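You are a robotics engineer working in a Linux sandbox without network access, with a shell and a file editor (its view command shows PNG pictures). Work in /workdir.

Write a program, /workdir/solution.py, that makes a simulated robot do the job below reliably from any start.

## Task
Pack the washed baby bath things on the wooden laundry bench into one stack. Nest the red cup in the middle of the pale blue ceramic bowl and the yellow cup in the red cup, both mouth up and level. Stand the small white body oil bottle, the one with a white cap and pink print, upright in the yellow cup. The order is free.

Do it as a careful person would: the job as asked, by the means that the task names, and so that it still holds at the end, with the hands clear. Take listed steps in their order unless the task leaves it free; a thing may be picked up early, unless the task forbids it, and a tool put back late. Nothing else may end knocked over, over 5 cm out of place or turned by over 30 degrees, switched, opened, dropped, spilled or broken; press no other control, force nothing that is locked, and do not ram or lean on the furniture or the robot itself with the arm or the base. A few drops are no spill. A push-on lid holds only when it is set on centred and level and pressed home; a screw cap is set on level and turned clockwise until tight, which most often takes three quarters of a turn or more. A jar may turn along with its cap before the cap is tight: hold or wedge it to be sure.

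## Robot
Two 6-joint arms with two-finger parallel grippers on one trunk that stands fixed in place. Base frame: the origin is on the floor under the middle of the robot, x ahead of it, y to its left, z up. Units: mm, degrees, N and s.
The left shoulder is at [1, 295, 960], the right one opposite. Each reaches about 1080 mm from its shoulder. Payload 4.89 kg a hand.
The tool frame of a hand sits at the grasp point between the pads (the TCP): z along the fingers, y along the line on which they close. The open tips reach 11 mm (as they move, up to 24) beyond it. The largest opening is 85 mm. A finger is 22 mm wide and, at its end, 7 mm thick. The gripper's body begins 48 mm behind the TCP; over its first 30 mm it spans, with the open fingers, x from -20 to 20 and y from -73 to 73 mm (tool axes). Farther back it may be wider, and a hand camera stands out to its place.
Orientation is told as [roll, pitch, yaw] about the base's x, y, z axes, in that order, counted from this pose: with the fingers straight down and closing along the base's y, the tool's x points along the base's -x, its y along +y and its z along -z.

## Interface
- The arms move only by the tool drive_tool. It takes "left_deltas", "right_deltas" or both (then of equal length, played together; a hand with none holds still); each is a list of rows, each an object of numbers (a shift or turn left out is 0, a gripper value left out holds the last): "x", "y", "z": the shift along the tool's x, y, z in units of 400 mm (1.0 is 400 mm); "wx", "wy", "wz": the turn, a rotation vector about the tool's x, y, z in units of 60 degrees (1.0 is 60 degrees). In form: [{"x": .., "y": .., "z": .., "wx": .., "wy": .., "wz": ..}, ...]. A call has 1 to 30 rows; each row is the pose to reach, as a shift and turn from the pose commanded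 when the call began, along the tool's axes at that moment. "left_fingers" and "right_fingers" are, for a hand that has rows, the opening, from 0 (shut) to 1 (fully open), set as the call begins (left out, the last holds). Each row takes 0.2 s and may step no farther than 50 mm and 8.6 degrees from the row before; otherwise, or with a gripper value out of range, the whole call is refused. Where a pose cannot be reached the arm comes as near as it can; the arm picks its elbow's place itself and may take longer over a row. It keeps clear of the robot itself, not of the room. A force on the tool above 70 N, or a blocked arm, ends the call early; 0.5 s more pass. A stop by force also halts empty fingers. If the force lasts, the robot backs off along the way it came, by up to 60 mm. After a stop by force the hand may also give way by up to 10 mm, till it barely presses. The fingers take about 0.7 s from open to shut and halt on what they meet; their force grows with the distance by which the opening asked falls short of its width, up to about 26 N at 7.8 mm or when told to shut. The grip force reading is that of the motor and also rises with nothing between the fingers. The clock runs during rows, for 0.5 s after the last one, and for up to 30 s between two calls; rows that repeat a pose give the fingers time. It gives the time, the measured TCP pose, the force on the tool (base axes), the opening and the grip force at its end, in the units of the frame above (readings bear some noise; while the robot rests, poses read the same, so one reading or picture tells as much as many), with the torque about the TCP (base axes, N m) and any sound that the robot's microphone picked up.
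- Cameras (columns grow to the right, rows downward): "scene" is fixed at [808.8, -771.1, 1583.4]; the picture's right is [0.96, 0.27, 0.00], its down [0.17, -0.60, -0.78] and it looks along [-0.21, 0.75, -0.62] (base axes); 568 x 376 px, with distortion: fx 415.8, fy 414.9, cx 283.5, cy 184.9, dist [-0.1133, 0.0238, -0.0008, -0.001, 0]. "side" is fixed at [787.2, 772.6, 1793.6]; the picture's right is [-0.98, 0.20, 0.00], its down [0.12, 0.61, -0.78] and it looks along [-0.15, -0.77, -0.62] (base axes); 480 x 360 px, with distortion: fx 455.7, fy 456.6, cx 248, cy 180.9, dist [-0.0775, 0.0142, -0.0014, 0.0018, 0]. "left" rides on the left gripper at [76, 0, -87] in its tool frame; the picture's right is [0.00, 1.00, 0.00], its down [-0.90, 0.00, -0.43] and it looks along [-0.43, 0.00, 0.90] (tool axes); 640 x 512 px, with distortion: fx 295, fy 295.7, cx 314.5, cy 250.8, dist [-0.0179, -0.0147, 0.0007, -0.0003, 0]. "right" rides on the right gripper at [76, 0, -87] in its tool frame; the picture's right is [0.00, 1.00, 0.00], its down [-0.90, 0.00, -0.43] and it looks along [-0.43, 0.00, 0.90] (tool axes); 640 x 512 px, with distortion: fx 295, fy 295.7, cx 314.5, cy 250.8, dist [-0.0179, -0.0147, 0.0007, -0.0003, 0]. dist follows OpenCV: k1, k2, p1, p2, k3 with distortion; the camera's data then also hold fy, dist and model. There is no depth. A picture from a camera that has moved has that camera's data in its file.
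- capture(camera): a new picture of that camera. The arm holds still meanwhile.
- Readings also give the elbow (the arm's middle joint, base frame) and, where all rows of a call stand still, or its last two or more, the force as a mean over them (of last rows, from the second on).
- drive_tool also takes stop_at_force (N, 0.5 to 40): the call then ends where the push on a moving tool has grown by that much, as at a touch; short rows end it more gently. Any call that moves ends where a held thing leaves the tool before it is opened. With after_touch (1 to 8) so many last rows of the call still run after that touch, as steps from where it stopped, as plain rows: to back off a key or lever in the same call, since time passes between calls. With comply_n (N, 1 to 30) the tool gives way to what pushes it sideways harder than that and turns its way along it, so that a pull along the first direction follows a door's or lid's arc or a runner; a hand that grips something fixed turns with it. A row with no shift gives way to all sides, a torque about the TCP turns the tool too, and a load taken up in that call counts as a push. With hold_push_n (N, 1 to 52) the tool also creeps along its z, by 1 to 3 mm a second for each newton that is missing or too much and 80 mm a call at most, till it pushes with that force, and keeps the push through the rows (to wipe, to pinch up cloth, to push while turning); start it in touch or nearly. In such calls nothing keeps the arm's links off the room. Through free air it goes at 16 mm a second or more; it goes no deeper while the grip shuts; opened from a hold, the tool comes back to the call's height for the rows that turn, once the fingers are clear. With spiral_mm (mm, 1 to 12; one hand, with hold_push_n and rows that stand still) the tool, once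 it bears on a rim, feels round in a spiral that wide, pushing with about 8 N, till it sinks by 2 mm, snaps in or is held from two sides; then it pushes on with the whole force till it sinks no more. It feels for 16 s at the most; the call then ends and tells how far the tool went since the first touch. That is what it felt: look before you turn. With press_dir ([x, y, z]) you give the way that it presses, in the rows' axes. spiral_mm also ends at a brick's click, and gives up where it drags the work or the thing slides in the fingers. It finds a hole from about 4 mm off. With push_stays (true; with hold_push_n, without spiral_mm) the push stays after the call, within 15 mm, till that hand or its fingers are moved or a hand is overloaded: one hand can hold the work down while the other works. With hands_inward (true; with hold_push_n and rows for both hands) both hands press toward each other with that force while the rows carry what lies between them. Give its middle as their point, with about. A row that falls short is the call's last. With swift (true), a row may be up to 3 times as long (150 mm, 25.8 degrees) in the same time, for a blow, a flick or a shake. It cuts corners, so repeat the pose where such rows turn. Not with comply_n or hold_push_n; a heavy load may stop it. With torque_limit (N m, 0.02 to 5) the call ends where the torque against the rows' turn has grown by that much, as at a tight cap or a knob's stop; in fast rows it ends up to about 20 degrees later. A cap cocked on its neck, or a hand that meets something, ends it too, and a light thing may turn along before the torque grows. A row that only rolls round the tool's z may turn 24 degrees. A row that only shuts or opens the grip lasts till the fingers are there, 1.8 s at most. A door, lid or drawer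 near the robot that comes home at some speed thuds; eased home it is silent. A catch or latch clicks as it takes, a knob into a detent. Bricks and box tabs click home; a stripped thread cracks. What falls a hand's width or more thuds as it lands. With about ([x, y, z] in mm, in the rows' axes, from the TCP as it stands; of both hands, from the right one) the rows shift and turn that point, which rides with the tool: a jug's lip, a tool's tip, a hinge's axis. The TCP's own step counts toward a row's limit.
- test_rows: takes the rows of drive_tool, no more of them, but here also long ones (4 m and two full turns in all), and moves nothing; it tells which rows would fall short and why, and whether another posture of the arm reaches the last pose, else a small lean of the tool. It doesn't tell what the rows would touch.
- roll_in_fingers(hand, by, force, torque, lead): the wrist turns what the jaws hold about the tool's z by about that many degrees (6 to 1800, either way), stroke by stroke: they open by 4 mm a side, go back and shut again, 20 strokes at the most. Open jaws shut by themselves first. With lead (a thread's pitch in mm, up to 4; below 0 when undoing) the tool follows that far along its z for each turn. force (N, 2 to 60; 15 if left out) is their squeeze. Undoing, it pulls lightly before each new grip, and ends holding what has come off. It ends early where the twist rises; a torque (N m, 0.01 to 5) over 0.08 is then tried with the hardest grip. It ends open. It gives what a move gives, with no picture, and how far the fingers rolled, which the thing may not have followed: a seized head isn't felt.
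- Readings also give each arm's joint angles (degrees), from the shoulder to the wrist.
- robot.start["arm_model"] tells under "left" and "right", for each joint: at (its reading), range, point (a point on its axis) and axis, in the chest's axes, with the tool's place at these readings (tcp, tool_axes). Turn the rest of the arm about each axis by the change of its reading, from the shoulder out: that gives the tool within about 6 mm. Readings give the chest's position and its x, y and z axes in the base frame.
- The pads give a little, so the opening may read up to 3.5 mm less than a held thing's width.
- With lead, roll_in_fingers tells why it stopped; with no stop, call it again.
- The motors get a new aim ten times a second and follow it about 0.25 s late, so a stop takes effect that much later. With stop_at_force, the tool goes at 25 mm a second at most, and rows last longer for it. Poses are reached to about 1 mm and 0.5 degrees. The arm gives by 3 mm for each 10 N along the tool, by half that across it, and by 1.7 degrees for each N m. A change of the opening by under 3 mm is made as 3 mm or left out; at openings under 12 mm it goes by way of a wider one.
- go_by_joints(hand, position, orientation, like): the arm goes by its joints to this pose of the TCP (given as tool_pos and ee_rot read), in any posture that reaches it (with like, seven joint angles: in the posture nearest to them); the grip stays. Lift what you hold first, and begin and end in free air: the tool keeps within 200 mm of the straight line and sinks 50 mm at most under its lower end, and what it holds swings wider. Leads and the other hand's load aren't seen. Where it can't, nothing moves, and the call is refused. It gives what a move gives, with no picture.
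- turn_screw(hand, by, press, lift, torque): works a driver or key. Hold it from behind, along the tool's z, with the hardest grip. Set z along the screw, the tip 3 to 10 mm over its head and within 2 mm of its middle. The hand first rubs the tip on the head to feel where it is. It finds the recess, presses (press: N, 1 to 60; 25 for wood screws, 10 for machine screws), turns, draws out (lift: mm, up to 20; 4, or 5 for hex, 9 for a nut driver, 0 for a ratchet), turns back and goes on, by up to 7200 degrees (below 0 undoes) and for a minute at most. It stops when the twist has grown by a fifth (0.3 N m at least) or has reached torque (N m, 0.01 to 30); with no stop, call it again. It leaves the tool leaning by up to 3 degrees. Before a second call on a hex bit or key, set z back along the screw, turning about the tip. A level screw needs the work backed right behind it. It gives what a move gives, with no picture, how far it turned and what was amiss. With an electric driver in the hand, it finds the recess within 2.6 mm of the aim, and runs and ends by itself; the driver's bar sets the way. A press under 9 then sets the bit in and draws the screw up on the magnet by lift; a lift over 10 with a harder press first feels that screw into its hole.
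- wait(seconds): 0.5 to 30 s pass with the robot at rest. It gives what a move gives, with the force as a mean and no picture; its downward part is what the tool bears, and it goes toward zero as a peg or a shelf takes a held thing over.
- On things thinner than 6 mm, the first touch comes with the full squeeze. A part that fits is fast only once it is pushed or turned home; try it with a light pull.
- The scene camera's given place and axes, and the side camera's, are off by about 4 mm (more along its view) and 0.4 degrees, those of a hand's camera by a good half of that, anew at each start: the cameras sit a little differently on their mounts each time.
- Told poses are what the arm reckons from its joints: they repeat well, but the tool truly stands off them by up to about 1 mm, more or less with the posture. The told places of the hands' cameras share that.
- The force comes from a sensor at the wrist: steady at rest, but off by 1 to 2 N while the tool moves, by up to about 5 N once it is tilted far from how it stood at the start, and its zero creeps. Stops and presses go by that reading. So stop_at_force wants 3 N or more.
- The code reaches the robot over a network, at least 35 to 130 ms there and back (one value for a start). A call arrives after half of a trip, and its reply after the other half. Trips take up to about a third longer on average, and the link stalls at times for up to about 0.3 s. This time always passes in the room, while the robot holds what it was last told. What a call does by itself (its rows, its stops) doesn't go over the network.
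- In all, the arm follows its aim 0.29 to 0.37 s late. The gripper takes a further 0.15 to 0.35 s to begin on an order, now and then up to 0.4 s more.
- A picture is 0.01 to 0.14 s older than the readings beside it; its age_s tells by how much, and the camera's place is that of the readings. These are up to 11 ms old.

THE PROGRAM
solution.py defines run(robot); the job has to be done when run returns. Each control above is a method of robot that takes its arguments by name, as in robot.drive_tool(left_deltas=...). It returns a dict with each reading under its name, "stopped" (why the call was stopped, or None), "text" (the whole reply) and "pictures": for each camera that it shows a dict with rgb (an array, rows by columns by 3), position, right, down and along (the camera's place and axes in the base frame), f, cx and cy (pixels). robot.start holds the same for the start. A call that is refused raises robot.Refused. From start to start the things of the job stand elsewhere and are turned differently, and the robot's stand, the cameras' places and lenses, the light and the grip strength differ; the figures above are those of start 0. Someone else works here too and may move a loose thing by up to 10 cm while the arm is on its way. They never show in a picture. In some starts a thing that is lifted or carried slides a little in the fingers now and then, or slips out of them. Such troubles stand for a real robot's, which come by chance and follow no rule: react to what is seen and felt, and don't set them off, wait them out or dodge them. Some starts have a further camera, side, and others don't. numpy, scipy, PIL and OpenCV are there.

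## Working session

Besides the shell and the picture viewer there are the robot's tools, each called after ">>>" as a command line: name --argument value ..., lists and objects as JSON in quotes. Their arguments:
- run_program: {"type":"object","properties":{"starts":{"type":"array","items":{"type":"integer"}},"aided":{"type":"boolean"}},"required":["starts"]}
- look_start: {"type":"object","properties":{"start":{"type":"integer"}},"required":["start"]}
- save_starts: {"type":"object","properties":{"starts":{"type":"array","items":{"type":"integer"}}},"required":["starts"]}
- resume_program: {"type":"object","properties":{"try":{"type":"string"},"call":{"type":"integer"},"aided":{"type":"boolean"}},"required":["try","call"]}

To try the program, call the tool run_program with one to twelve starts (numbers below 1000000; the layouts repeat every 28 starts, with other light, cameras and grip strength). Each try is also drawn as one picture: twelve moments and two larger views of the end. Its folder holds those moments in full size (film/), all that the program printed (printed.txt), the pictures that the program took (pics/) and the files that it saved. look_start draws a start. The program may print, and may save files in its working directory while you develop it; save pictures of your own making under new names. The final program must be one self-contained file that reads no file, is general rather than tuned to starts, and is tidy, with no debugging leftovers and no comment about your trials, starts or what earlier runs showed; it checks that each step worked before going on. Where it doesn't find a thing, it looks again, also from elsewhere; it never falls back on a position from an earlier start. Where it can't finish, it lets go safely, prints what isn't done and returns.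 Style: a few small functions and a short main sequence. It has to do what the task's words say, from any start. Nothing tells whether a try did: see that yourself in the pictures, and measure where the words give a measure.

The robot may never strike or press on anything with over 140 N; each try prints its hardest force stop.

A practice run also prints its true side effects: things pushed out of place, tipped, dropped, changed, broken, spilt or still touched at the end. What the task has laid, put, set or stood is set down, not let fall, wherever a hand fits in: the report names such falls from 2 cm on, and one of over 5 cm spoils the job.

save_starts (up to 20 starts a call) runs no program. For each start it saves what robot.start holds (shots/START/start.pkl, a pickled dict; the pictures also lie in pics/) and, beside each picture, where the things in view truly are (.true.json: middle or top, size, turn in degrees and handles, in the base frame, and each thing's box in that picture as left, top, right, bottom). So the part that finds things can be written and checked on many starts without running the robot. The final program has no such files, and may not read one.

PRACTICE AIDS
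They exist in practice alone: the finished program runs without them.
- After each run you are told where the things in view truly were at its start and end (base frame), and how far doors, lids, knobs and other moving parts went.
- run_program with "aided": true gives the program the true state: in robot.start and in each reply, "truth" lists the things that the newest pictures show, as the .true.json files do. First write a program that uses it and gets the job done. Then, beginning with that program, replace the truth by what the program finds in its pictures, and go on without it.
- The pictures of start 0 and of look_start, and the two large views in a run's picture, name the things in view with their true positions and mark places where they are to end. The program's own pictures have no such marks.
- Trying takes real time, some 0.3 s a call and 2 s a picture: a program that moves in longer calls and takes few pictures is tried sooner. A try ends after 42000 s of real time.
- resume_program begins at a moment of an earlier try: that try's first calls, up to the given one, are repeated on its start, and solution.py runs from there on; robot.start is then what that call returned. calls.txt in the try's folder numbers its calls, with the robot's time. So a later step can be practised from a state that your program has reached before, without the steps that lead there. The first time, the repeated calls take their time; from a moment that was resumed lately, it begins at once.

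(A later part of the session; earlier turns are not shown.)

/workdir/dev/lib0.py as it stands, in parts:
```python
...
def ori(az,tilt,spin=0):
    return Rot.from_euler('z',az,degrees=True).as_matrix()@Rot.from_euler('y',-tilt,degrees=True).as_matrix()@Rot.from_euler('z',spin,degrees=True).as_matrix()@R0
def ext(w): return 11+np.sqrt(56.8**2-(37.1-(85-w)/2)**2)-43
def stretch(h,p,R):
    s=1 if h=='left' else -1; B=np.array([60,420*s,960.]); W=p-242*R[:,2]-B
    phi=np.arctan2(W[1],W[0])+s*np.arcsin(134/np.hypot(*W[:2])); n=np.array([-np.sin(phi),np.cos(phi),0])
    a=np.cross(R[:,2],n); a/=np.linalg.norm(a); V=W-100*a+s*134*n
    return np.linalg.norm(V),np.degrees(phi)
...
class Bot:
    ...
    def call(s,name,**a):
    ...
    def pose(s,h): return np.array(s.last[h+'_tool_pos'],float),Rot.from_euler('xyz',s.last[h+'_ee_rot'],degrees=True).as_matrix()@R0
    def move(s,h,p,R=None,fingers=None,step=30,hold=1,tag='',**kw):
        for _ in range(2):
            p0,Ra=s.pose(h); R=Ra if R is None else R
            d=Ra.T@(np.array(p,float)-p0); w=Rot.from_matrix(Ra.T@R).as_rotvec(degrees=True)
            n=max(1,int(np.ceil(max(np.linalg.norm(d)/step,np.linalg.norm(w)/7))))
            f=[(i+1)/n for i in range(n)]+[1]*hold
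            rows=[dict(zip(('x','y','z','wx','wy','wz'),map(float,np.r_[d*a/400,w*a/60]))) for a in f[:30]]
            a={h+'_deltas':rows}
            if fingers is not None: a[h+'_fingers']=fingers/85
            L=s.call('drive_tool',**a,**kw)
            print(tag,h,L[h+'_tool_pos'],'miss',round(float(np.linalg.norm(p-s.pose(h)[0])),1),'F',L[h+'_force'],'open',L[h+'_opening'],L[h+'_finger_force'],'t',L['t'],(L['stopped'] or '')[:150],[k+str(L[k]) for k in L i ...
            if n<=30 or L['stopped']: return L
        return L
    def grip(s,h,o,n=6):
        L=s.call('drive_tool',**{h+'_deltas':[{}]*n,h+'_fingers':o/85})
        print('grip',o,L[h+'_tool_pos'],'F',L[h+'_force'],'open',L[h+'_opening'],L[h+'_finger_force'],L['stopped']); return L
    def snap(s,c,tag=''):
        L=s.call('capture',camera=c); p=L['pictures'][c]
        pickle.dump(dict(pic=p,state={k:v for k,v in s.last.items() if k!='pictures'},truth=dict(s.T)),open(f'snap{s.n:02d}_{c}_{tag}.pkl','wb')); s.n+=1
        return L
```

```bash
cd /workdir; for s in 12 22 4 16; do echo "#### $s"; grep -v -E '^(left_|right_|chest|t:|left joints|right joints|park|via)' runs/005_start$s/printed.txt | sed 's/(left hand): the force on the tool changed.*/FORCE/; s/(right hand): the force on the tool changed.*/FORCE/; s/drive_tool//' | cut -c1-190 > /tmp/l$s.txt; done; head -42 /tmp/l12.txt; echo ....; head -24 /tmp/l4.txt;  grep -n "bottle" /tmp/l4.txt | head -5; echo; grep -n "bottle" /tmp/l22.txt | head -4; echo; for s in 2 7 11 16 21 22; do echo $s; grep -E "==|inhand|LOST" runs/005_start$s/printed.txt | tr -s ' ' | tr '\n' ';'; echo; done
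```

```text
#### 12
#### 22
#### 4
#### 16
== red left 5
pre left [860.8, 110.9, 1045.9] miss 0.7 F [0.6, -0.2, -0.1] open 85.0 0.1 t 12.5  []
pre2 left [861.8, 110.1, 995.7] miss 0.3 F [0.3, -0.4, 0.2] open 85.0 0.1 t 14.3  []
down left [861.2, 109.8, 959.8] miss 9.4 F [0.1, -0.9, -0.8] open 85.0 0.1 t 17.0 stopped in row 3 FORCE
grip 64 [861.6, 109.9, 962.9] F [0.0, -0.2, 6.1] open 64.8 0.8 None
carry left [861.9, 110.5, 1027.9] miss 2.6 F [0.5, -0.2, -0.7] open 64.0 0.1 t 21.6  []
LOST {'name': 'stacking cup', 'centre': [863.0, 110.0, 923.0], 'size': [74.0, 70.0, 45.0], 'yaw': 0.0, 'tilt': 0, 'foot_top_z': [900.0, 945.0]}
 left [802.3, 110.7, 1077.9] miss 0.5 F [0.7, -0.9, -0.3] open 85.0 0.1 t 26.0  []
== red left 5
pre left [860.6, 111.0, 1046.1] miss 0.8 F [0.5, -0.3, -0.4] open 85.0 0.2 t 37.5  []
pre2 left [861.8, 110.0, 996.0] miss 0.6 F [0.9, -0.7, 0.8] open 85.0 0.1 t 39.4  []
down left [861.8, 109.2, 957.4] miss 7.0 F [0.7, -0.8, 0.0] open 85.0 0.0 t 42.2 stopped in row 3 FORCE
         * red [864.0, 115.0, 923.0, 0] 
grip 64 [861.6, 108.4, 962.0] F [0.4, -0.1, -0.7] open 58.8 0.1 stopped in row 5 (left hand): the held thing left the tool; the commanded pose is now the measured one
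carry left [861.5, 110.0, 1031.3] miss 0.9 F [0.7, -0.9, -0.4] open 64.0 0.1 t 46.3  []
LOST {'name': 'stacking cup', 'centre': [864.0, 115.0, 923.0], 'size': [74.0, 70.0, 45.0], 'yaw': -2.0, 'tilt': 0, 'foot_top_z': [900.0, 945.0]}
 left [801.5, 110.6, 1081.0] miss 0.6 F [0.6, -0.5, -0.4] open 84.7 0.1 t 50.7  []
== yellow right 0
pre right [713.0, -216.5, 1049.9] miss 1.8 F [-0.7, 0.5, -0.2] open 85.0 0.1 t 62.8  []
pre2 right [711.8, -215.5, 998.1] miss 0.6 F [0.1, 0.4, 0.6] open 85.0 0.0 t 64.7  []
down right [712.2, -216.4, 953.3] miss 0.5 F [0.5, -0.4, 0.1] open 85.0 0.1 t 67.5  []
grip 54 [712.2, -216.4, 953.6] F [0.4, -0.1, 0.6] open 63.7 20.3 None
         * yellow [712.0, -215.0, 1003.0, 1] 
carry right [712.1, -215.1, 1033.8] miss 1.0 F [0.1, 0.4, -0.4] open 63.7 20.7 t 72.0  []
      inhand yellow [ 0. -0. 31.] 1
         * yellow [812.0, 7.0, 1001.0, 1] 
carry right [811.9, 6.8, 1031.9] miss 120.1 F [0.8, 0.7, 0.1] open 63.7 19.6 t 75.3  []
      inhand yellow [-0. -0. 31.] 1
         * yellow [813.0, 10.0, 999.0, 0] 
lower right [813.2, 9.7, 1029.8] miss 126.1 F [-0.2, 0.1, -0.2] open 63.7 19.9 t 76.8  []
         * yellow [814.0, 15.0, 995.0, 1] 
set right [813.9, 14.6, 1025.5] miss 130.3 F [0.3, 0.4, 0.1] open 63.7 20.3 t 78.6  []
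         * yellow [815.0, 21.0, 990.0, 1] 
set right [815.1, 20.4, 1020.4] miss 122.8 F [-0.3, -0.3, 0.1] open 63.7 19.7 t 80.3  []
         * yellow [845.0, -64.0, 928.0, 85] 
grip 67 [815.1, 20.3, 1020.4] F [-0.5, 0.0, 0.4] open 67.2 0.1 None
up right [814.3, 19.2, 1025.5] miss 64.9 F [0.1, 0.7, -0.3] open 67.2 0.1 t 83.5  []
== bottle left 25
pre left [659.4, -61.9, 1064.0] miss 0.5 F [-0.5, 0.2, 0.6] open 64.8 0.0 t 95.5  []
pre2 left [654.6, -58.5, 1047.5] miss 0.2 F [-0.2, -0.6, 1.1] open 64.8 0.0 t 97.2  []
down left [665.0, -65.2, 975.4] miss 0.2 F [-0.4, -0.1, 1.1] open 64.8 0.0 t 101.2  []
grip 23 [665.0, -65.1, 975.5] F [-0.9, 0.3, 0.9] open 29.0 14.6 None
....
== red left 10
pre left [867.8, 49.4, 1045.3] miss 1.4 F [-0.4, 0.2, -0.4] open 85.3 0.1 t 13.1  []
pre2 left [868.7, 49.8, 996.2] miss 1.2 F [0.3, 0.0, 0.1] open 85.3 0.1 t 14.9  []
down left [869.9, 49.8, 949.6] miss 0.8 F [-0.3, 0.1, -0.1] open 85.3 0.1 t 17.7  []
grip 64 [869.5, 49.6, 950.3] F [-0.2, 0.3, 0.7] open 73.4 38.3 None
         * red [872.0, 49.0, 1002.0, 0] 
carry left [870.1, 49.7, 1029.7] miss 0.9 F [-0.2, 0.4, -0.7] open 73.4 38.7 t 22.1  []
      inhand red [-2.  1. 28.] 0
         * red [657.0, 48.0, 1003.0, 8] 
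         * bowl [652.0, 48.0, 930.0, 0] 
         * bottle [742.0, 54.0, 944.0, 51] 
carry left [651.1, 49.6, 1030.0] miss 0.9 F [0.2, 0.3, -0.6] open 73.4 38.1 t 25.2  []
      inhand red [-6.  2. 27.] 8
         * red [651.0, 47.0, 948.0, 8] 
lower left [645.4, 49.2, 974.8] miss 1.1 F [-0.4, 0.3, -0.1] open 73.4 38.5 t 28.5  []
         * red [652.0, 48.0, 931.0, 8] 
set left [646.5, 49.6, 957.5] miss 6.5 F [-0.3, 0.3, 0.2] open 73.4 38.7 t 31.3 stopped in row 11 FORCE
         * red [653.0, 47.0, 927.0, 0] 
grip 77 [646.4, 49.6, 957.5] F [-0.5, 0.5, 0.2] open 76.7 0.2 None
up left [646.6, 49.7, 1027.9] miss 0.5 F [-0.1, 0.6, -1.0] open 77.0 0.1 t 35.1  []
== yellow right 0
pre right [606.7, -218.0, 1049.9] miss 1.9 F [-0.1, 0.2, -0.1] open 85.3 0.0 t 47.2  []
         * yellow [685.0, -155.0, 923.0, 0] 
pre2 right [608.8, -218.0, 998.2] miss 0.8 F [-0.1, -0.3, 0.4] open 85.3 0.1 t 49.0  []
11:         * bottle [742.0, 54.0, 944.0, 51] 
41:== bottle left 25
46:         * bottle [741.0, 56.0, 1022.0, 50] 
48:      inhand bottle [-3. -0. 32.] 50
49:         * bottle [653.0, 48.0, 1023.0, 50] 

27:         * bottle [682.0, -70.0, 940.0, 57] 
37:== bottle left 25
43:         * bottle [665.0, -76.0, 915.0, 92] 
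45:         * bottle [668.0, -76.0, 914.0, 91] 

2
== red left 0; inhand red [-0. -0. 28.] 0; inhand red [-0. -0. 28.] 0;== yellow right 0; inhand yellow [ 0. 0. 30.] 0; inhand yellow [-1. -0. 31.] 1;== bottle right 25; inhand bottle [-4. 0. 23.] 0; inhand bottle [-3. 0. 23.] 0;
7
== red right 5; inhand red [-2. -0. 28.] 0; inhand red [-2. -0. 28.] 0;== yellow right 0; inhand yellow [ 0. -0. 31.] 0; inhand yellow [ 0. 1. 31.] 0;== bottle left 25; inhand bottle [-4. 0. 23.] 0; inhand bottle [-4. 0. 23.] 0;
11
== red left 0; inhand red [ 0. -0. 34.] 0; inhand red [ 1. 1. 34.] 1;== yellow left 0; inhand yellow [-0. 0. 31.] 1; inhand yellow [ 0. -0. 32.] 1;== bottle left 25; inhand bottle [-3. 2. 23.] 0; inhand bottle [-3. 2. 23.] 1;
16
== red right 20; inhand red [-5. -1. 27.] 1; inhand red [-6. -1. 27.] 0;== yellow right 0; inhand yellow [ 0. 0. 30.] 0; inhand yellow [ 0. 0. 30.] 1;== bottle left 25; inhand bottle [-3. 1. 32.] 2; inhand bottle [-3. 2. 31.] 2;
21
== red left 15; inhand red [-4. 2. 28.] 1; inhand red [-4. 1. 27.] 0;== yellow right 0; inhand yellow [ 0. -0. 31.] 0; inhand yellow [-1. -0. 31.] 0;== bottle left 25; inhand bottle [-4. 0. 23.] 0; inhand bottle [-4. 1. 23.] 0;
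22
== red left 10; inhand red [-2. 1. 27.] 0; inhand red [-2. 1. 27.] 0;== yellow right 0; inhand yellow [-0. -0. 32.] 0; inhand yellow [ 0. 0. 31.] 0;== bottle left 25;LOST {'name': 'travel bottle', 'centre': [668.0, -76.0, 914.0], 'size': [32.0, 32.0, 105.0], 'yaw': -2.0, 'tilt': 91, 'foot_top_z': [890.0, 938.0]};
```

```bash
cd /workdir; cat dev/lib0.py > solution.py; cat >> solution.py <<'E'
import builtins
LOG=open('log.txt','w')
def print(*a): builtins.print(*a,file=LOG,flush=True)
def run(robot):
    b=Bot(robot); T=b.T
    C=lambda k: np.array(T[k]['centre'])
    park=lambda h: b.move(h,np.array([430,480*(1 if h=='left' else -1),1200.]),ori(0,0),tag='park')
    for h,s in(('left',1),('right',-1)):
        for x,y in((650,130),(650,200),(720,200)):
            b.move(h,np.array([x,y*s,1215.]),ori(0,15),hold=2,tag='survey'); b.snap(h,'survey')
        park(h)
    for c in('scene','side'): b.snap(c,'survey')
    def choose(k,z,up):
        opts=[(0,0,0)]+[(t,0,0) for t in range(10,61,5)]
        if k=='red': opts=[(0,1,0),(9,1,0)]+opts[4:]
        for tilt,radial,_ in opts:
            best=None
            for h in('left','right'):
                p=np.r_[C(k)[:2],z]; az=stretch(h,p,ori(0,tilt))[1]; R=ori(az,tilt,90*radial)
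                m=max(stretch(h,p+[0,0,up],R)[0],stretch(h,np.r_[C('bowl')[:2],z+up+40],R)[0])
                if m<812 and (best is None or m<best[0]): best=(m,h,R,tilt,radial)
            if best: return best[1:]
    def job(k,w,top,dest,foot):
        cup=k!='bottle'
        c=choose(k,top+15,75)
        if c is None: print('no reach'); return False
        h,R,tilt,radial=c; print('==',k,h,tilt,radial)
        if radial and tilt: top-=3
        G=lambda: np.r_[C(k)[:2],top]-R[:,2]*(ext(w) if cup else 0 if tilt<20 else 8)
        b.move(h,np.r_[C('bowl')[0]-40,C('bowl')[1]*.5,1120],R,fingers=85 if cup else 60,tag='via')
        b.move(h,G()+[0,0,85]-R[:,2]*10,R,tag='pre'); b.snap(h,'pre'+k)
        for i in range(4):
            was=C(k); b.move(h,G()+[0,0,45]-R[:,2]*(0 if cup else 15),R,hold=3,tag='pre2')
            if np.linalg.norm(was-C(k))<2: break
        b.snap(h,'near'+k)
        g=G(); b.move(h,g,R,stop_at_force=6,tag='down'); b.grip(h,w-9)
        off=g-np.r_[C(k)[:2],900]
        d=C(dest)[:2]-C(k)[:2]; u=np.clip((C('bottle')[:2]-C(k)[:2])@d/(d@d),0,1)
        high=1025 if cup and np.linalg.norm(C(k)[:2]+u*d-C('bottle')[:2])<110 else 980
        for i,p in enumerate([g+[0,0,high-900],np.r_[C(dest)[:2],high]+off]):
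            L=b.move(h,p,R,tag='carry',step=20)
            if L['stopped'] or L[h+'_opening']<w-7:
                print(L['text']); b.call('wait',seconds=2); b.snap(h,'lost'+k); b.snap('scene','lost'+k); b.snap('side','lost'+k); print('LOST',T[k])
                b.move(h,b.pose(h)[0]+[-60,0,50],R,fingers=85); park(h); return None if T[k]['tilt']<10 else False
            print('      inhand',k,np.round(b.pose(h)[0]-C(k),0),T[k]['tilt'])
            if i==0: b.snap(h,'lift'+k)
        b.snap(h,'over'+k)
        off=b.pose(h)[0]-C(k)+[0,0,23 if cup else 52]
        b.move(h,np.r_[C(dest)[:2],foot+20]+off,R,stop_at_force=4,tag='lower')
        b.move(h,np.r_[C(dest)[:2],foot-3]+off,R,step=2,stop_at_force=4,tag='set')
        print('      inhand',k,np.round(b.pose(h)[0]-C(k),0),T[k]['tilt'])
        b.grip(h,w+4 if cup else 55); b.move(h,b.pose(h)[0]+[0,0,70],R,tag='up'); b.snap(h,'up'+k); park(h)
        return True
    for a in[('red',73,935,'bowl',904),('yellow',63,935,'red',908),('bottle',32,974,'yellow',912)]:
        for i in range(2):
            ok=job(*a)
            if ok is not None: break
        if not ok: break
    for c in('scene','side'): b.snap(c,'end')
E
```

```text
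(no output)
```

>>> run_program --starts '[29,31,33,34,37,38,43,45]' --aided true

```text
start 29: the program ran to its end; ended at 124 s after 69 calls; force stops 0; side effects: none; picture: runs/006_start29/film.png
truly, at the start (base frame, mm): stacking cup middle [804.0, -56.0, 923.0], turned 90.0 degrees; rinse bowl middle [668.0, 24.0, 930.0], turned 154.0 degrees; stacking cup middle [640.0, -308.0, 923.0], turned 156.0 degrees; travel bottle middle [604.0, -117.0, 952.0], turned -106.0 degrees; yellow cup top [640.0, -308.0, 904.0], turned 156.0 degrees; travel bottle cap middle [604.0, -117.0, 999.0], turned -106.0 degrees; rechargeable battery middle [760.0, -415.0, 911.0], turned -90.0 degrees; rechargeable battery middle [760.0, -360.0, 911.0], turned -90.0 degrees; battery tray middle [760.0, -360.0, 906.0], turned -90.0 degrees; alkaline battery middle [760.0, -305.0, 911.0], turned -90.0 degrees; tester slot spring middle [776.0, -230.0, 926.0], slid to -0.0 (shut 0.0, open 4.0)
truly, at the end (base frame, mm): stacking cup middle [669.0, 25.0, 927.0], turned 90.0 degrees; rinse bowl middle [668.0, 24.0, 930.0], turned 154.0 degrees; stacking cup middle [669.0, 25.0, 931.0], turned 156.0 degrees; travel bottle middle [670.0, 26.0, 964.0], turned -106.0 degrees; yellow cup top [669.0, 25.0, 912.0], turned 156.0 degrees; leather shoe middle [694.0, 272.0, 949.0], turned 2.0 degrees; rechargeable battery middle [760.0, -415.0, 911.0], turned -90.0 degrees
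truly, parts that move: tester slot spring slides from 0 (shut) to 4 (open) mm: -0 at the start, -0 to -0 on the way, -0 at the end; polishing brush turns from 0 (shut) to 360 (open) degrees: -0 at the start, -0 to -0 on the way, -0 at the end; shoe polisher switch slides from 0 (shut) to 12 (open) mm: 0 at the start, 0 to 0 on the way, 0 at the end; battery tester button slides from 0 (shut) to 3 (open) mm: -0 at the start, -0 to -0 on the way, -0 at the end; battery charger switch slides from 0 (shut) to 12 (open) mm: 0 at the start, 0 to 0 on the way, 0 at the end; charger right slot spring slides from 0 (shut) to 4 (open) mm: -0 at the start, -0 to -0 on the way, -0 at the end; charger left slot spring slides from 0 (shut) to 4 (open) mm: -0 at the start, -0 to -0 on the way, -0 at the end; detector test button slides from 0 (shut) to 3 (open) mm: -0 at the start, -0 to -0 on the way, -0 at the end

start 31: the program ran to its end; ended at 132 s after 70 calls; force stops 0; side effects: none; picture: runs/006_start31/film.png
truly, at the start (base frame, mm): stacking cup middle [863.0, 110.0, 923.0], turned 0.0 degrees; rinse bowl middle [708.0, 68.0, 930.0], turned -128.0 degrees; stacking cup middle [662.0, -327.0, 923.0], turned -161.0 degrees; travel bottle middle [1025.0, 65.0, 952.0], turned 47.0 degrees; yellow cup top [662.0, -327.0, 904.0], turned -161.0 degrees; rechargeable battery middle [810.0, -310.0, 911.0], turned -90.0 degrees; rechargeable battery middle [810.0, -365.0, 911.0], turned -90.0 degrees; alkaline battery middle [810.0, -255.0, 911.0], turned -90.0 degrees; battery tray middle [810.0, -310.0, 906.0], turned -90.0 degrees
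truly, at the end (base frame, mm): stacking cup middle [708.0, 70.0, 927.0], turned 0.0 degrees; rinse bowl middle [708.0, 68.0, 930.0], turned -128.0 degrees; stacking cup middle [707.0, 70.0, 931.0], turned -155.0 degrees; travel bottle middle [708.0, 70.0, 964.0], turned 47.0 degrees; yellow cup top [707.0, 70.0, 912.0], turned -155.0 degrees; leather shoe middle [744.0, 322.0, 949.0], turned 2.0 degrees
truly, parts that move: polishing brush turns from 0 (shut) to 360 (open) degrees: -0 at the start, -0 to -0 on the way, -0 at the end; battery tester button slides from 0 (shut) to 3 (open) mm: -0 at the start, -0 to -0 on the way, -0 at the end; shoe polisher switch slides from 0 (shut) to 12 (open) mm: 0 at the start, 0 to 0 on the way, 0 at the end; tester slot spring slides from 0 (shut) to 4 (open) mm: -0 at the start, -0 to -0 on the way, -0 at the end; battery charger switch slides from 0 (shut) to 12 (open) mm: 0 at the start, 0 to 0 on the way, 0 at the end; detector test button slides from 0 (shut) to 3 (open) mm: -0 at the start, -0 to -0 on the way, -0 at the end; detector battery lid turns from 0 (shut) to 105 (open) degrees: -0 at the start, -0 to -0 on the way, -0 at the end; charger left slot spring slides from 0 (shut) to 4 (open) mm: -0 at the start, -0 to -0 on the way, -0 at the end

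start 33: the program ran to its end; ended at 69 s after 46 calls; force stops 0; side effects: none; picture: runs/006_start33/film.png
truly, at the start (base frame, mm): stacking cup middle [913.0, 110.0, 923.0], turned 0.0 degrees; rinse bowl middle [751.0, 54.0, 930.0], turned -129.0 degrees; stacking cup middle [736.0, -191.0, 923.0], turned 149.0 degrees; travel bottle middle [988.0, 63.0, 952.0], turned -28.0 degrees; yellow cup top [736.0, -191.0, 904.0], turned 149.0 degrees
truly, at the end (base frame, mm): stacking cup middle [913.0, 110.0, 923.0], turned 0.0 degrees; rinse bowl middle [751.0, 54.0, 930.0], turned -129.0 degrees; stacking cup middle [736.0, -191.0, 923.0], turned 149.0 degrees; travel bottle middle [988.0, 63.0, 952.0], turned -28.0 degrees; yellow cup top [736.0, -191.0, 904.0], turned 149.0 degrees
truly, parts that move: polishing brush turns from 0 (shut) to 360 (open) degrees: -0 at the start, -0 to -0 on the way, -0 at the end; tester slot spring slides from 0 (shut) to 4 (open) mm: -0 at the start, -0 to -0 on the way, -0 at the end; battery tester button slides from 0 (shut) to 3 (open) mm: -0 at the start, -0 to -0 on the way, -0 at the end; detector test button slides from 0 (shut) to 3 (open) mm: -0 at the start, -0 to -0 on the way, -0 at the end; detector battery lid turns from 0 (shut) to 105 (open) degrees: -0 at the start, -0 to -0 on the way, -0 at the end; battery charger switch slides from 0 (shut) to 12 (open) mm: 0 at the start, 0 to 0 on the way, 0 at the end; shoe polisher switch slides from 0 (shut) to 12 (open) mm: 0 at the start, 0 to 0 on the way, 0 at the end; charger left slot spring slides from 0 (shut) to 4 (open) mm: -0 at the start, -0 to -0 on the way, -0 at the end

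start 34: the program ran to its end; ended at 120 s after 69 calls; force stops 0; side effects: none; picture: runs/006_start34/film.png
truly, at the start (base frame, mm): stacking cup middle [813.0, 60.0, 923.0], turned 0.0 degrees; rinse bowl middle [820.0, -65.0, 930.0], turned 175.0 degrees; stacking cup middle [644.0, -56.0, 923.0], turned -44.0 degrees; travel bottle middle [1011.0, -18.0, 952.0], turned 1.0 degrees; yellow cup top [644.0, -56.0, 904.0], turned -44.0 degrees; leather shoe middle [694.0, 272.0, 949.0], turned 2.0 degrees; battery tester button middle [786.0, -182.0, 921.0], slid to -0.0 (shut 0.0, open 3.0)
truly, at the end (base frame, mm): stacking cup middle [819.0, -65.0, 927.0], turned 1.0 degrees; rinse bowl middle [819.0, -65.0, 930.0], turned 175.0 degrees; stacking cup middle [819.0, -66.0, 931.0], turned -45.0 degrees; travel bottle middle [819.0, -66.0, 964.0], turned 2.0 degrees; yellow cup top [819.0, -66.0, 912.0], turned -45.0 degrees; leather shoe middle [694.0, 272.0, 949.0], turned 2.0 degrees; rechargeable battery middle [760.0, -415.0, 911.0], turned -90.0 degrees
truly, parts that move: battery tester button slides from 0 (shut) to 3 (open) mm: -0 at the start, -0 to -0 on the way, -0 at the end; polishing brush turns from 0 (shut) to 360 (open) degrees: -0 at the start, -0 to -0 on the way, -0 at the end; shoe polisher switch slides from 0 (shut) to 12 (open) mm: 0 at the start, 0 to 0 on the way, 0 at the end; tester slot spring slides from 0 (shut) to 4 (open) mm: -0 at the start, -0 to -0 on the way, -0 at the end; battery charger switch slides from 0 (shut) to 12 (open) mm: 0 at the start, 0 to 0 on the way, 0 at the end; detector test button slides from 0 (shut) to 3 (open) mm: -0 at the start, -0 to -0 on the way, -0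 at the end; detector battery lid turns from 0 (shut) to 105 (open) degrees: -0 at the start, -0 to -0 on the way, -0 at the end; charger left slot spring slides from 0 (shut) to 4 (open) mm: -0 at the start, -0 to -0 on the way, -0 at the end

start 37: the program ran to its end; ended at 72 s after 46 calls; force stops 0; side effects: none; picture: runs/006_start37/film.png
truly, at the start (base frame, mm): stacking cup middle [893.0, 60.0, 923.0], turned -9.0 degrees; rinse bowl middle [749.0, -58.0, 930.0], turned -109.0 degrees; stacking cup middle [733.0, -195.0, 923.0], turned -140.0 degrees; travel bottle middle [1002.0, 12.0, 952.0], turned 158.0 degrees; yellow cup top [733.0, -195.0, 904.0], turned -140.0 degrees; alkaline battery middle [860.0, -305.0, 911.0], turned -90.0 degrees; rechargeable battery middle [860.0, -360.0, 911.0], turned -90.0 degrees; battery tray middle [860.0, -360.0, 906.0], turned -90.0 degrees; tester slot spring middle [876.0, -230.0, 926.0], slid to -0.0 (shut 0.0, open 4.0); rechargeable battery middle [860.0, -415.0, 911.0], turned -90.0 degrees; leather shoe middle [794.0, 272.0, 949.0], turned 2.0 degrees
truly, at the end (base frame, mm): stacking cup middle [902.0, 82.0, 923.0], turned 0.0 degrees; rinse bowl middle [749.0, -58.0, 930.0], turned -109.0 degrees; stacking cup middle [733.0, -195.0, 923.0], turned -140.0 degrees; travel bottle middle [1002.0, 12.0, 952.0], turned 158.0 degrees; yellow cup top [733.0, -195.0, 904.0], turned -140.0 degrees
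truly, parts that move: tester slot spring slides from 0 (shut) to 4 (open) mm: -0 at the start, -0 to -0 on the way, -0 at the end; shoe polisher switch slides from 0 (shut) to 12 (open) mm: 0 at the start, 0 to 0 on the way, 0 at the end; polishing brush turns from 0 (shut) to 360 (open) degrees: -0 at the start, -0 to -0 on the way, -0 at the end; battery tester button slides from 0 (shut) to 3 (open) mm: -0 at the start, -0 to -0 on the way, -0 at the end; battery charger switch slides from 0 (shut) to 12 (open) mm: 0 at the start, 0 to 0 on the way, 0 at the end; detector test button slides from 0 (shut) to 3 (open) mm: -0 at the start, -0 to -0 on the way, -0 at the end; charger left slot spring slides from 0 (shut) to 4 (open) mm: -0 at the start, -0 to -0 on the way, -0 at the end; charger right slot spring slides from 0 (shut) to 4 (open) mm: -0 at the start, -0 to -0 on the way, -0 at the end

start 38: the program ran to its end; ended at 124 s after 69 calls; force stops 0; side effects: none; picture: runs/006_start38/film.png
truly, at the start (base frame, mm): stacking cup middle [913.0, 160.0, 923.0], turned 0.0 degrees; rinse bowl middle [777.0, 107.0, 930.0], turned 161.0 degrees; stacking cup middle [746.0, -49.0, 923.0], turned 157.0 degrees; travel bottle middle [916.0, 82.0, 952.0], turned -151.0 degrees; yellow cup top [746.0, -49.0, 904.0], turned 157.0 degrees; leather shoe middle [794.0, 372.0, 949.0], turned 2.0 degrees
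truly, at the end (base frame, mm): stacking cup middle [777.0, 106.0, 927.0], turned 1.0 degrees; rinse bowl middle [776.0, 107.0, 930.0], turned 161.0 degrees; stacking cup middle [777.0, 106.0, 931.0], turned 155.0 degrees; travel bottle middle [777.0, 107.0, 964.0], turned -152.0 degrees; yellow cup top [777.0, 106.0, 912.0], turned 155.0 degrees
truly, parts that move: battery tester button slides from 0 (shut) to 3 (open) mm: -0 at the start, -0 to -0 on the way, -0 at the end; tester slot spring slides from 0 (shut) to 4 (open) mm: -0 at the start, -0 to -0 on the way, -0 at the end; polishing brush turns from 0 (shut) to 360 (open) degrees: -0 at the start, -0 to -0 on the way, -0 at the end; shoe polisher switch slides from 0 (shut) to 12 (open) mm: 0 at the start, 0 to 0 on the way, 0 at the end; detector test button slides from 0 (shut) to 3 (open) mm: -0 at the start, -0 to -0 on the way, -0 at the end; detector battery lid turns from 0 (shut) to 105 (open) degrees: -0 at the start, -0 to -0 on the way, -0 at the end; battery charger switch slides from 0 (shut) to 12 (open) mm: 0 at the start, 0 to 0 on the way, 0 at the end; charger left slot spring slides from 0 (shut) to 4 (open) mm: -0 at the start, -0 to -0 on the way, -0 at the end

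start 43: the program ran to its end; ended at 126 s after 69 calls; force stops 0; side effects: none; picture: runs/006_start43/film.png
truly, at the start (base frame, mm): stacking cup middle [863.0, 110.0, 923.0], turned 0.0 degrees; rinse bowl middle [703.0, 58.0, 930.0], turned 100.0 degrees; stacking cup middle [703.0, -135.0, 923.0], turned 91.0 degrees; travel bottle middle [1008.0, -147.0, 952.0], turned -41.0 degrees; yellow cup top [703.0, -135.0, 904.0], turned 91.0 degrees
truly, at the end (base frame, mm): stacking cup middle [702.0, 58.0, 927.0], turned 1.0 degrees; rinse bowl middle [702.0, 58.0, 930.0], turned 100.0 degrees; stacking cup middle [702.0, 58.0, 931.0], turned 90.0 degrees; travel bottle middle [702.0, 58.0, 964.0], turned -42.0 degrees; yellow cup top [702.0, 58.0, 912.0], turned 90.0 degrees; leather shoe middle [744.0, 322.0, 949.0], turned 2.0 degrees
truly, parts that move: polishing brush turns from 0 (shut) to 360 (open) degrees: -0 at the start, -0 to -0 on the way, -0 at the end; battery tester button slides from 0 (shut) to 3 (open) mm: -0 at the start, -0 to -0 on the way, -0 at the end; shoe polisher switch slides from 0 (shut) to 12 (open) mm: 0 at the start, 0 to 0 on the way, 0 at the end; tester slot spring slides from 0 (shut) to 4 (open) mm: -0 at the start, -0 to -0 on the way, -0 at the end; battery charger switch slides from 0 (shut) to 12 (open) mm: 0 at the start, 0 to 0 on the way, 0 at the end; detector test button slides from 0 (shut) to 3 (open) mm: -0 at the start, -0 to -0 on the way, -0 at the end; detector battery lid turns from 0 (shut) to 105 (open) degrees: -0 at the start, -0 to -0 on the way, -0 at the end; charger left slot spring slides from 0 (shut) to 4 (open) mm: -0 at the start, -0 to -0 on the way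, -0 at the end

start 45: the program ran to its end; ended at 69 s after 47 calls; force stops 0; side effects: none; picture: runs/006_start45/film.png
truly, at the start (base frame, mm): stacking cup middle [863.0, 160.0, 923.0], turned 0.0 degrees; rinse bowl middle [694.0, 102.0, 930.0], turned -39.0 degrees; stacking cup middle [682.0, -59.0, 923.0], turned -101.0 degrees; travel bottle middle [1000.0, 109.0, 952.0], turned 57.0 degrees; yellow cup top [682.0, -59.0, 904.0], turned -101.0 degrees; alkaline battery middle [810.0, -205.0, 911.0], turned -90.0 degrees; rechargeable battery middle [810.0, -260.0, 911.0], turned -90.0 degrees; battery tray middle [810.0, -260.0, 906.0], turned -90.0 degrees; rechargeable battery middle [810.0, -315.0, 911.0], turned -90.0 degrees; battery tester button middle [836.0, -82.0, 921.0], slid to -0.0 (shut 0.0, open 3.0)
truly, at the end (base frame, mm): stacking cup middle [806.0, 95.0, 923.0], turned 1.0 degrees; rinse bowl middle [693.0, 103.0, 930.0], turned -40.0 degrees; stacking cup middle [682.0, -59.0, 923.0], turned -101.0 degrees; travel bottle middle [1000.0, 109.0, 952.0], turned 57.0 degrees; yellow cup top [682.0, -59.0, 904.0], turned -101.0 degrees; leather shoe middle [744.0, 372.0, 949.0], turned 2.0 degrees
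truly, parts that move: battery tester button slides from 0 (shut) to 3 (open) mm: -0 at the start, -0 to -0 on the way, -0 at the end; polishing brush turns from 0 (shut) to 360 (open) degrees: -0 at the start, -0 to -0 on the way, -0 at the end; battery charger switch slides from 0 (shut) to 12 (open) mm: 0 at the start, 0 to 0 on the way, 0 at the end; tester slot spring slides from 0 (shut) to 4 (open) mm: -0 at the start, -0 to -0 on the way, -0 at the end; shoe polisher switch slides from 0 (shut) to 12 (open) mm: 0 at the start, 0 to 0 on the way, 0 at the end; detector test button slides from 0 (shut) to 3 (open) mm: -0 at the start, -0 to -0 on the way, -0 at the end; detector battery lid turns from 0 (shut) to 105 (open) degrees: -0 at the start, -0 to -0 on the way, -0 at the end; charger left slot spring slides from 0 (shut) to 4 (open) mm: -0 at the start, -0 to -0 on the way, -0 at the end
```

```bash
cd /workdir; for s in 29 31 34 38 43; do echo $s; grep -E "==|inhand|LOST" runs/006_start$s/log.txt | tr -s ' ' | sed 's/inhand//' | tr '\n' ';'; echo; done; for s in 33 37 45; do echo "#### $s"; grep -v -E '^(left_|right_|chest|t:|left joints|right joints|park|via|survey)' runs/006_start$s/log.txt | sed 's/(left hand): the force on the tool changed.*/FORCE/; s/(right hand): the force on the tool changed.*/FORCE/; s/drive_tool//' | cut -c1-170 | head -22; done
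```

```text
29
== red right 0 1;  red [-0. 0. 28.] 0;  red [ 0. 1. 28.] 1;  red [ 0. -0. 28.] 0;== yellow right 0 0;  yellow [ 1. -0. 31.] 0;  yellow [ 0. 1. 31.] 0;  yellow [ 0. 1. 31.] 0;== bottle left 0 0;  bottle [ 0. -1. 22.] 0;  bottle [ 0. -0. 22.] 0;  bottle [-0. -1. 22.] 0;
31
== red left 0 1;  red [ 1. -0. 29.] 1;  red [ 0. 0. 29.] 0;  red [ 0. -0. 28.] 0;== yellow right 0 0;  yellow [-0. 0. 31.] 0;  yellow [ 0. -0. 31.] 0;  yellow [ 1. -0. 32.] 0;== bottle left 45 0;  bottle [-6. 1. 27.] 0;  bottle [-6. 1. 27.] 0;  bottle [-6. 1. 28.] 0;
34
== red right 9 1;  red [ 0. -1. 25.] 1;  red [-1. -0. 26.] 1;  red [ 0. -0. 25.] 0;== yellow right 0 0;  yellow [ 0. -0. 32.] 1;  yellow [-0. 0. 32.] 0;  yellow [ 0. 0. 31.] 0;== bottle right 45 0;  bottle [-5. -2. 28.] 1;  bottle [-5. -2. 26.] 1;  bottle [-6. -3. 27.] 0;
38
== red left 9 1;  red [-1. -1. 24.] 1;  red [-0. -0. 24.] 1;  red [-1. -0. 25.] 1;== yellow left 0 0;  yellow [-1. 0. 32.] 0;  yellow [-0. 1. 32.] 0;  yellow [-0. 1. 32.] 0;== bottle left 20 0;  bottle [-2. 1. 29.] 1;  bottle [-3. 1. 29.] 1;  bottle [-3. 2. 29.] 1;
43
== red left 0 1;  red [-0. 0. 28.] 0;  red [-0. 0. 28.] 0;  red [ 0. 0. 28.] 0;== yellow right 0 0;  yellow [-0. -0. 31.] 0;  yellow [-0. -0. 31.] 0;  yellow [-0. 0. 31.] 0;== bottle right 35 0;  bottle [-5. -1. 28.] 0;  bottle [-5. -0. 28.] 1;  bottle [-5. -1. 28.] 0;
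#### 33
== red left 25 0
pre left [902.4, 112.5, 1043.5] miss 0.4 F [0.7, -0.1, -0.2] open 85.2 0.1 t 27.8  []
pre2 left [906.4, 111.6, 994.7] miss 0.7 F [0.0, -0.3, -0.1] open 85.2 0.1 t 29.5  []
down left [906.5, 111.3, 971.6] miss 22.5 F [-0.1, -0.7, 0.6] open 85.2 0.0 t 31.6 stopped in row 2 FORCE
grip 64 [906.7, 111.3, 971.5] F [0.7, 0.3, -0.3] open 64.5 0.1 None
carry left [906.7, 111.4, 1074.1] miss 0.1 F [0.0, -0.6, 0.1] open 64.5 0.0 t 36.2  []
LOST {'name': 'stacking cup', 'centre': [913.0, 110.0, 923.0], 'size': [74.0, 70.0, 45.0], 'yaw': 0.0, 'tilt': 0, 'foot_top_z': [900.0, 945.0]}
 left [847.2, 111.2, 1124.4] miss 0.6 F [1.0, 0.3, -0.1] open 85.2 0.0 t 40.4  []
== red left 25 0
pre left [902.6, 113.7, 1042.9] miss 1.3 F [0.5, -0.6, 0.6] open 85.2 0.1 t 52.0  []
pre2 left [906.0, 111.5, 994.6] miss 0.8 F [0.3, 0.0, 0.9] open 85.2 0.1 t 53.8  []
down left [906.5, 111.0, 970.5] miss 21.4 F [1.4, -1.2, 1.6] open 85.2 0.1 t 55.9 stopped in row 2 FORCE
grip 64 [906.5, 111.0, 970.7] F [1.4, -0.4, 0.9] open 64.5 0.0 None
carry left [906.7, 112.1, 1074.4] miss 0.7 F [0.9, -0.3, 0.3] open 64.5 0.1 t 60.2  []
LOST {'name': 'stacking cup', 'centre': [913.0, 110.0, 923.0], 'size': [74.0, 70.0, 45.0], 'yaw': 0.0, 'tilt': 0, 'foot_top_z': [900.0, 945.0]}
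 left [846.9, 112.7, 1124.5] miss 0.6 F [0.9, -0.5, 0.0] open 85.2 0.0 t 64.4  []
#### 37
== red left 25 0
pre left [883.0, 63.5, 1043.9] miss 0.9 F [-1.2, -0.2, -1.3] open 85.3 0.1 t 28.9  []
pre2 left [886.4, 61.5, 994.3] miss 0.6 F [0.1, -0.6, -0.8] open 85.3 0.0 t 30.9  []
down left [886.8, 61.5, 959.8] miss 10.7 F [0.1, -0.9, -1.2] open 85.3 0.1 t 33.6 stopped in row 3 FORCE
grip 64 [886.5, 61.6, 960.7] F [0.2, -0.6, 1.6] open 70.0 24.8 None
         * red [902.0, 82.0, 923.0, 0] 
carry left [886.6, 61.6, 1010.6] miss 18.5 F [-1.0, -0.2, -2.4] open 63.1 0.0 t 37.2 stopped in row 4 (left hand): the held thing left the tool; the commanded pose is now
stopped in row 4 (left hand): the held thing left the tool; the commanded pose is now the measured one
LOST {'name': 'stacking cup', 'centre': [902.0, 82.0, 923.0], 'size': [74.0, 70.0, 45.0], 'yaw': 0.0, 'tilt': 0, 'foot_top_z': [900.0, 945.0]}
 left [826.3, 61.6, 1060.6] miss 0.4 F [0.3, -0.9, -0.8] open 85.3 0.2 t 41.9  []
== red left 25 0
pre left [891.5, 84.7, 1044.2] miss 1.1 F [-0.8, -0.5, -0.6] open 85.3 0.1 t 54.5  []
pre2 left [895.9, 85.4, 1003.5] miss 9.6 F [1.6, 0.2, 15.4] open 86.4 4.0 t 56.5  []
down left [895.6, 84.7, 1003.7] miss 54.6 F [0.0, -1.6, 2.6] open 85.5 1.0 t 57.9 stopped in row 1 FORCE
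grip 64 [895.6, 84.5, 1002.5] F [-0.1, -0.4, -0.8] open 64.4 0.0 None
carry left [895.7, 83.2, 1028.9] miss 0.5 F [-0.2, -0.3, -1.4] open 64.4 0.1 t 61.7  []
LOST {'name': 'stacking cup', 'centre': [902.0, 82.0, 923.0], 'size': [74.0, 70.0, 45.0], 'yaw': 0.0, 'tilt': 0, 'foot_top_z': [900.0, 945.0]}
 left [835.7, 84.1, 1079.3] miss 1.0 F [0.7, -0.3, -1.2] open 85.3 0.1 t 66.6  []
#### 45
== red left 0 1
pre left [861.9, 161.0, 1045.0] miss 1.6 F [-0.3, 0.1, 0.4] open 85.1 0.2 t 26.7  []
         * red [801.0, 95.0, 923.0, 0] 
pre2 left [862.7, 159.5, 995.8] miss 0.6 F [-0.8, 0.6, 0.2] open 85.1 0.1 t 28.5  []
pre2 left [800.9, 95.2, 995.8] miss 0.4 F [-0.4, 0.9, 0.8] open 85.1 0.0 t 30.4  []
         * bowl [698.0, 102.0, 935.0, 8] 
down left [802.8, 95.2, 964.9] miss 14.5 F [0.7, 0.0, 3.1] open 86.1 0.1 t 32.9 stopped in row 2 FORCE
         * red [806.0, 95.0, 923.0, 0] 
         * bowl [705.0, 101.0, 940.0, 19] 
grip 64 [802.2, 95.6, 964.1] F [0.4, 1.1, 3.1] open 65.6 0.3 None
         * bowl [694.0, 102.0, 930.0, 0] 
carry left [800.1, 94.0, 1029.3] miss 1.8 F [-0.5, 0.9, -0.1] open 64.3 0.0 t 36.8  []
LOST {'name': 'stacking cup', 'centre': [806.0, 95.0, 923.0], 'size': [74.0, 70.0, 45.0], 'yaw': 1.0, 'tilt': 0, 'foot_top_z': [900.0, 945.0]}
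 left [740.9, 94.7, 1079.5] miss 1.2 F [0.1, 0.7, 0.0] open 85.1 0.0 t 41.1  []
== red left 0 1
pre left [805.7, 96.1, 1045.2] miss 1.2 F [-0.5, -0.1, -0.2] open 85.1 0.0 t 51.8  []
pre2 left [806.1, 94.8, 995.8] miss 0.4 F [-0.5, 0.5, 0.2] open 85.1 0.0 t 53.5  []
down left [806.4, 94.6, 965.2] miss 14.7 F [-0.1, 0.4, 0.9] open 85.1 0.0 t 55.9 stopped in row 2 FORCE
grip 64 [806.5, 94.6, 965.2] F [-0.3, 0.4, 0.4] open 64.3 0.1 None
carry left [805.5, 94.9, 1030.8] miss 0.6 F [-0.3, 1.0, -0.4] open 64.3 0.0 t 59.9  []
LOST {'name': 'stacking cup', 'centre': [806.0, 95.0, 923.0], 'size': [74.0, 70.0, 45.0], 'yaw': 1.0, 'tilt': 0, 'foot_top_z': [900.0, 945.0]}
 left [745.6, 95.8, 1080.5] miss 0.9 F [-0.8, 0.7, 0.0] open 85.1 0.0 t 64.2  []
```

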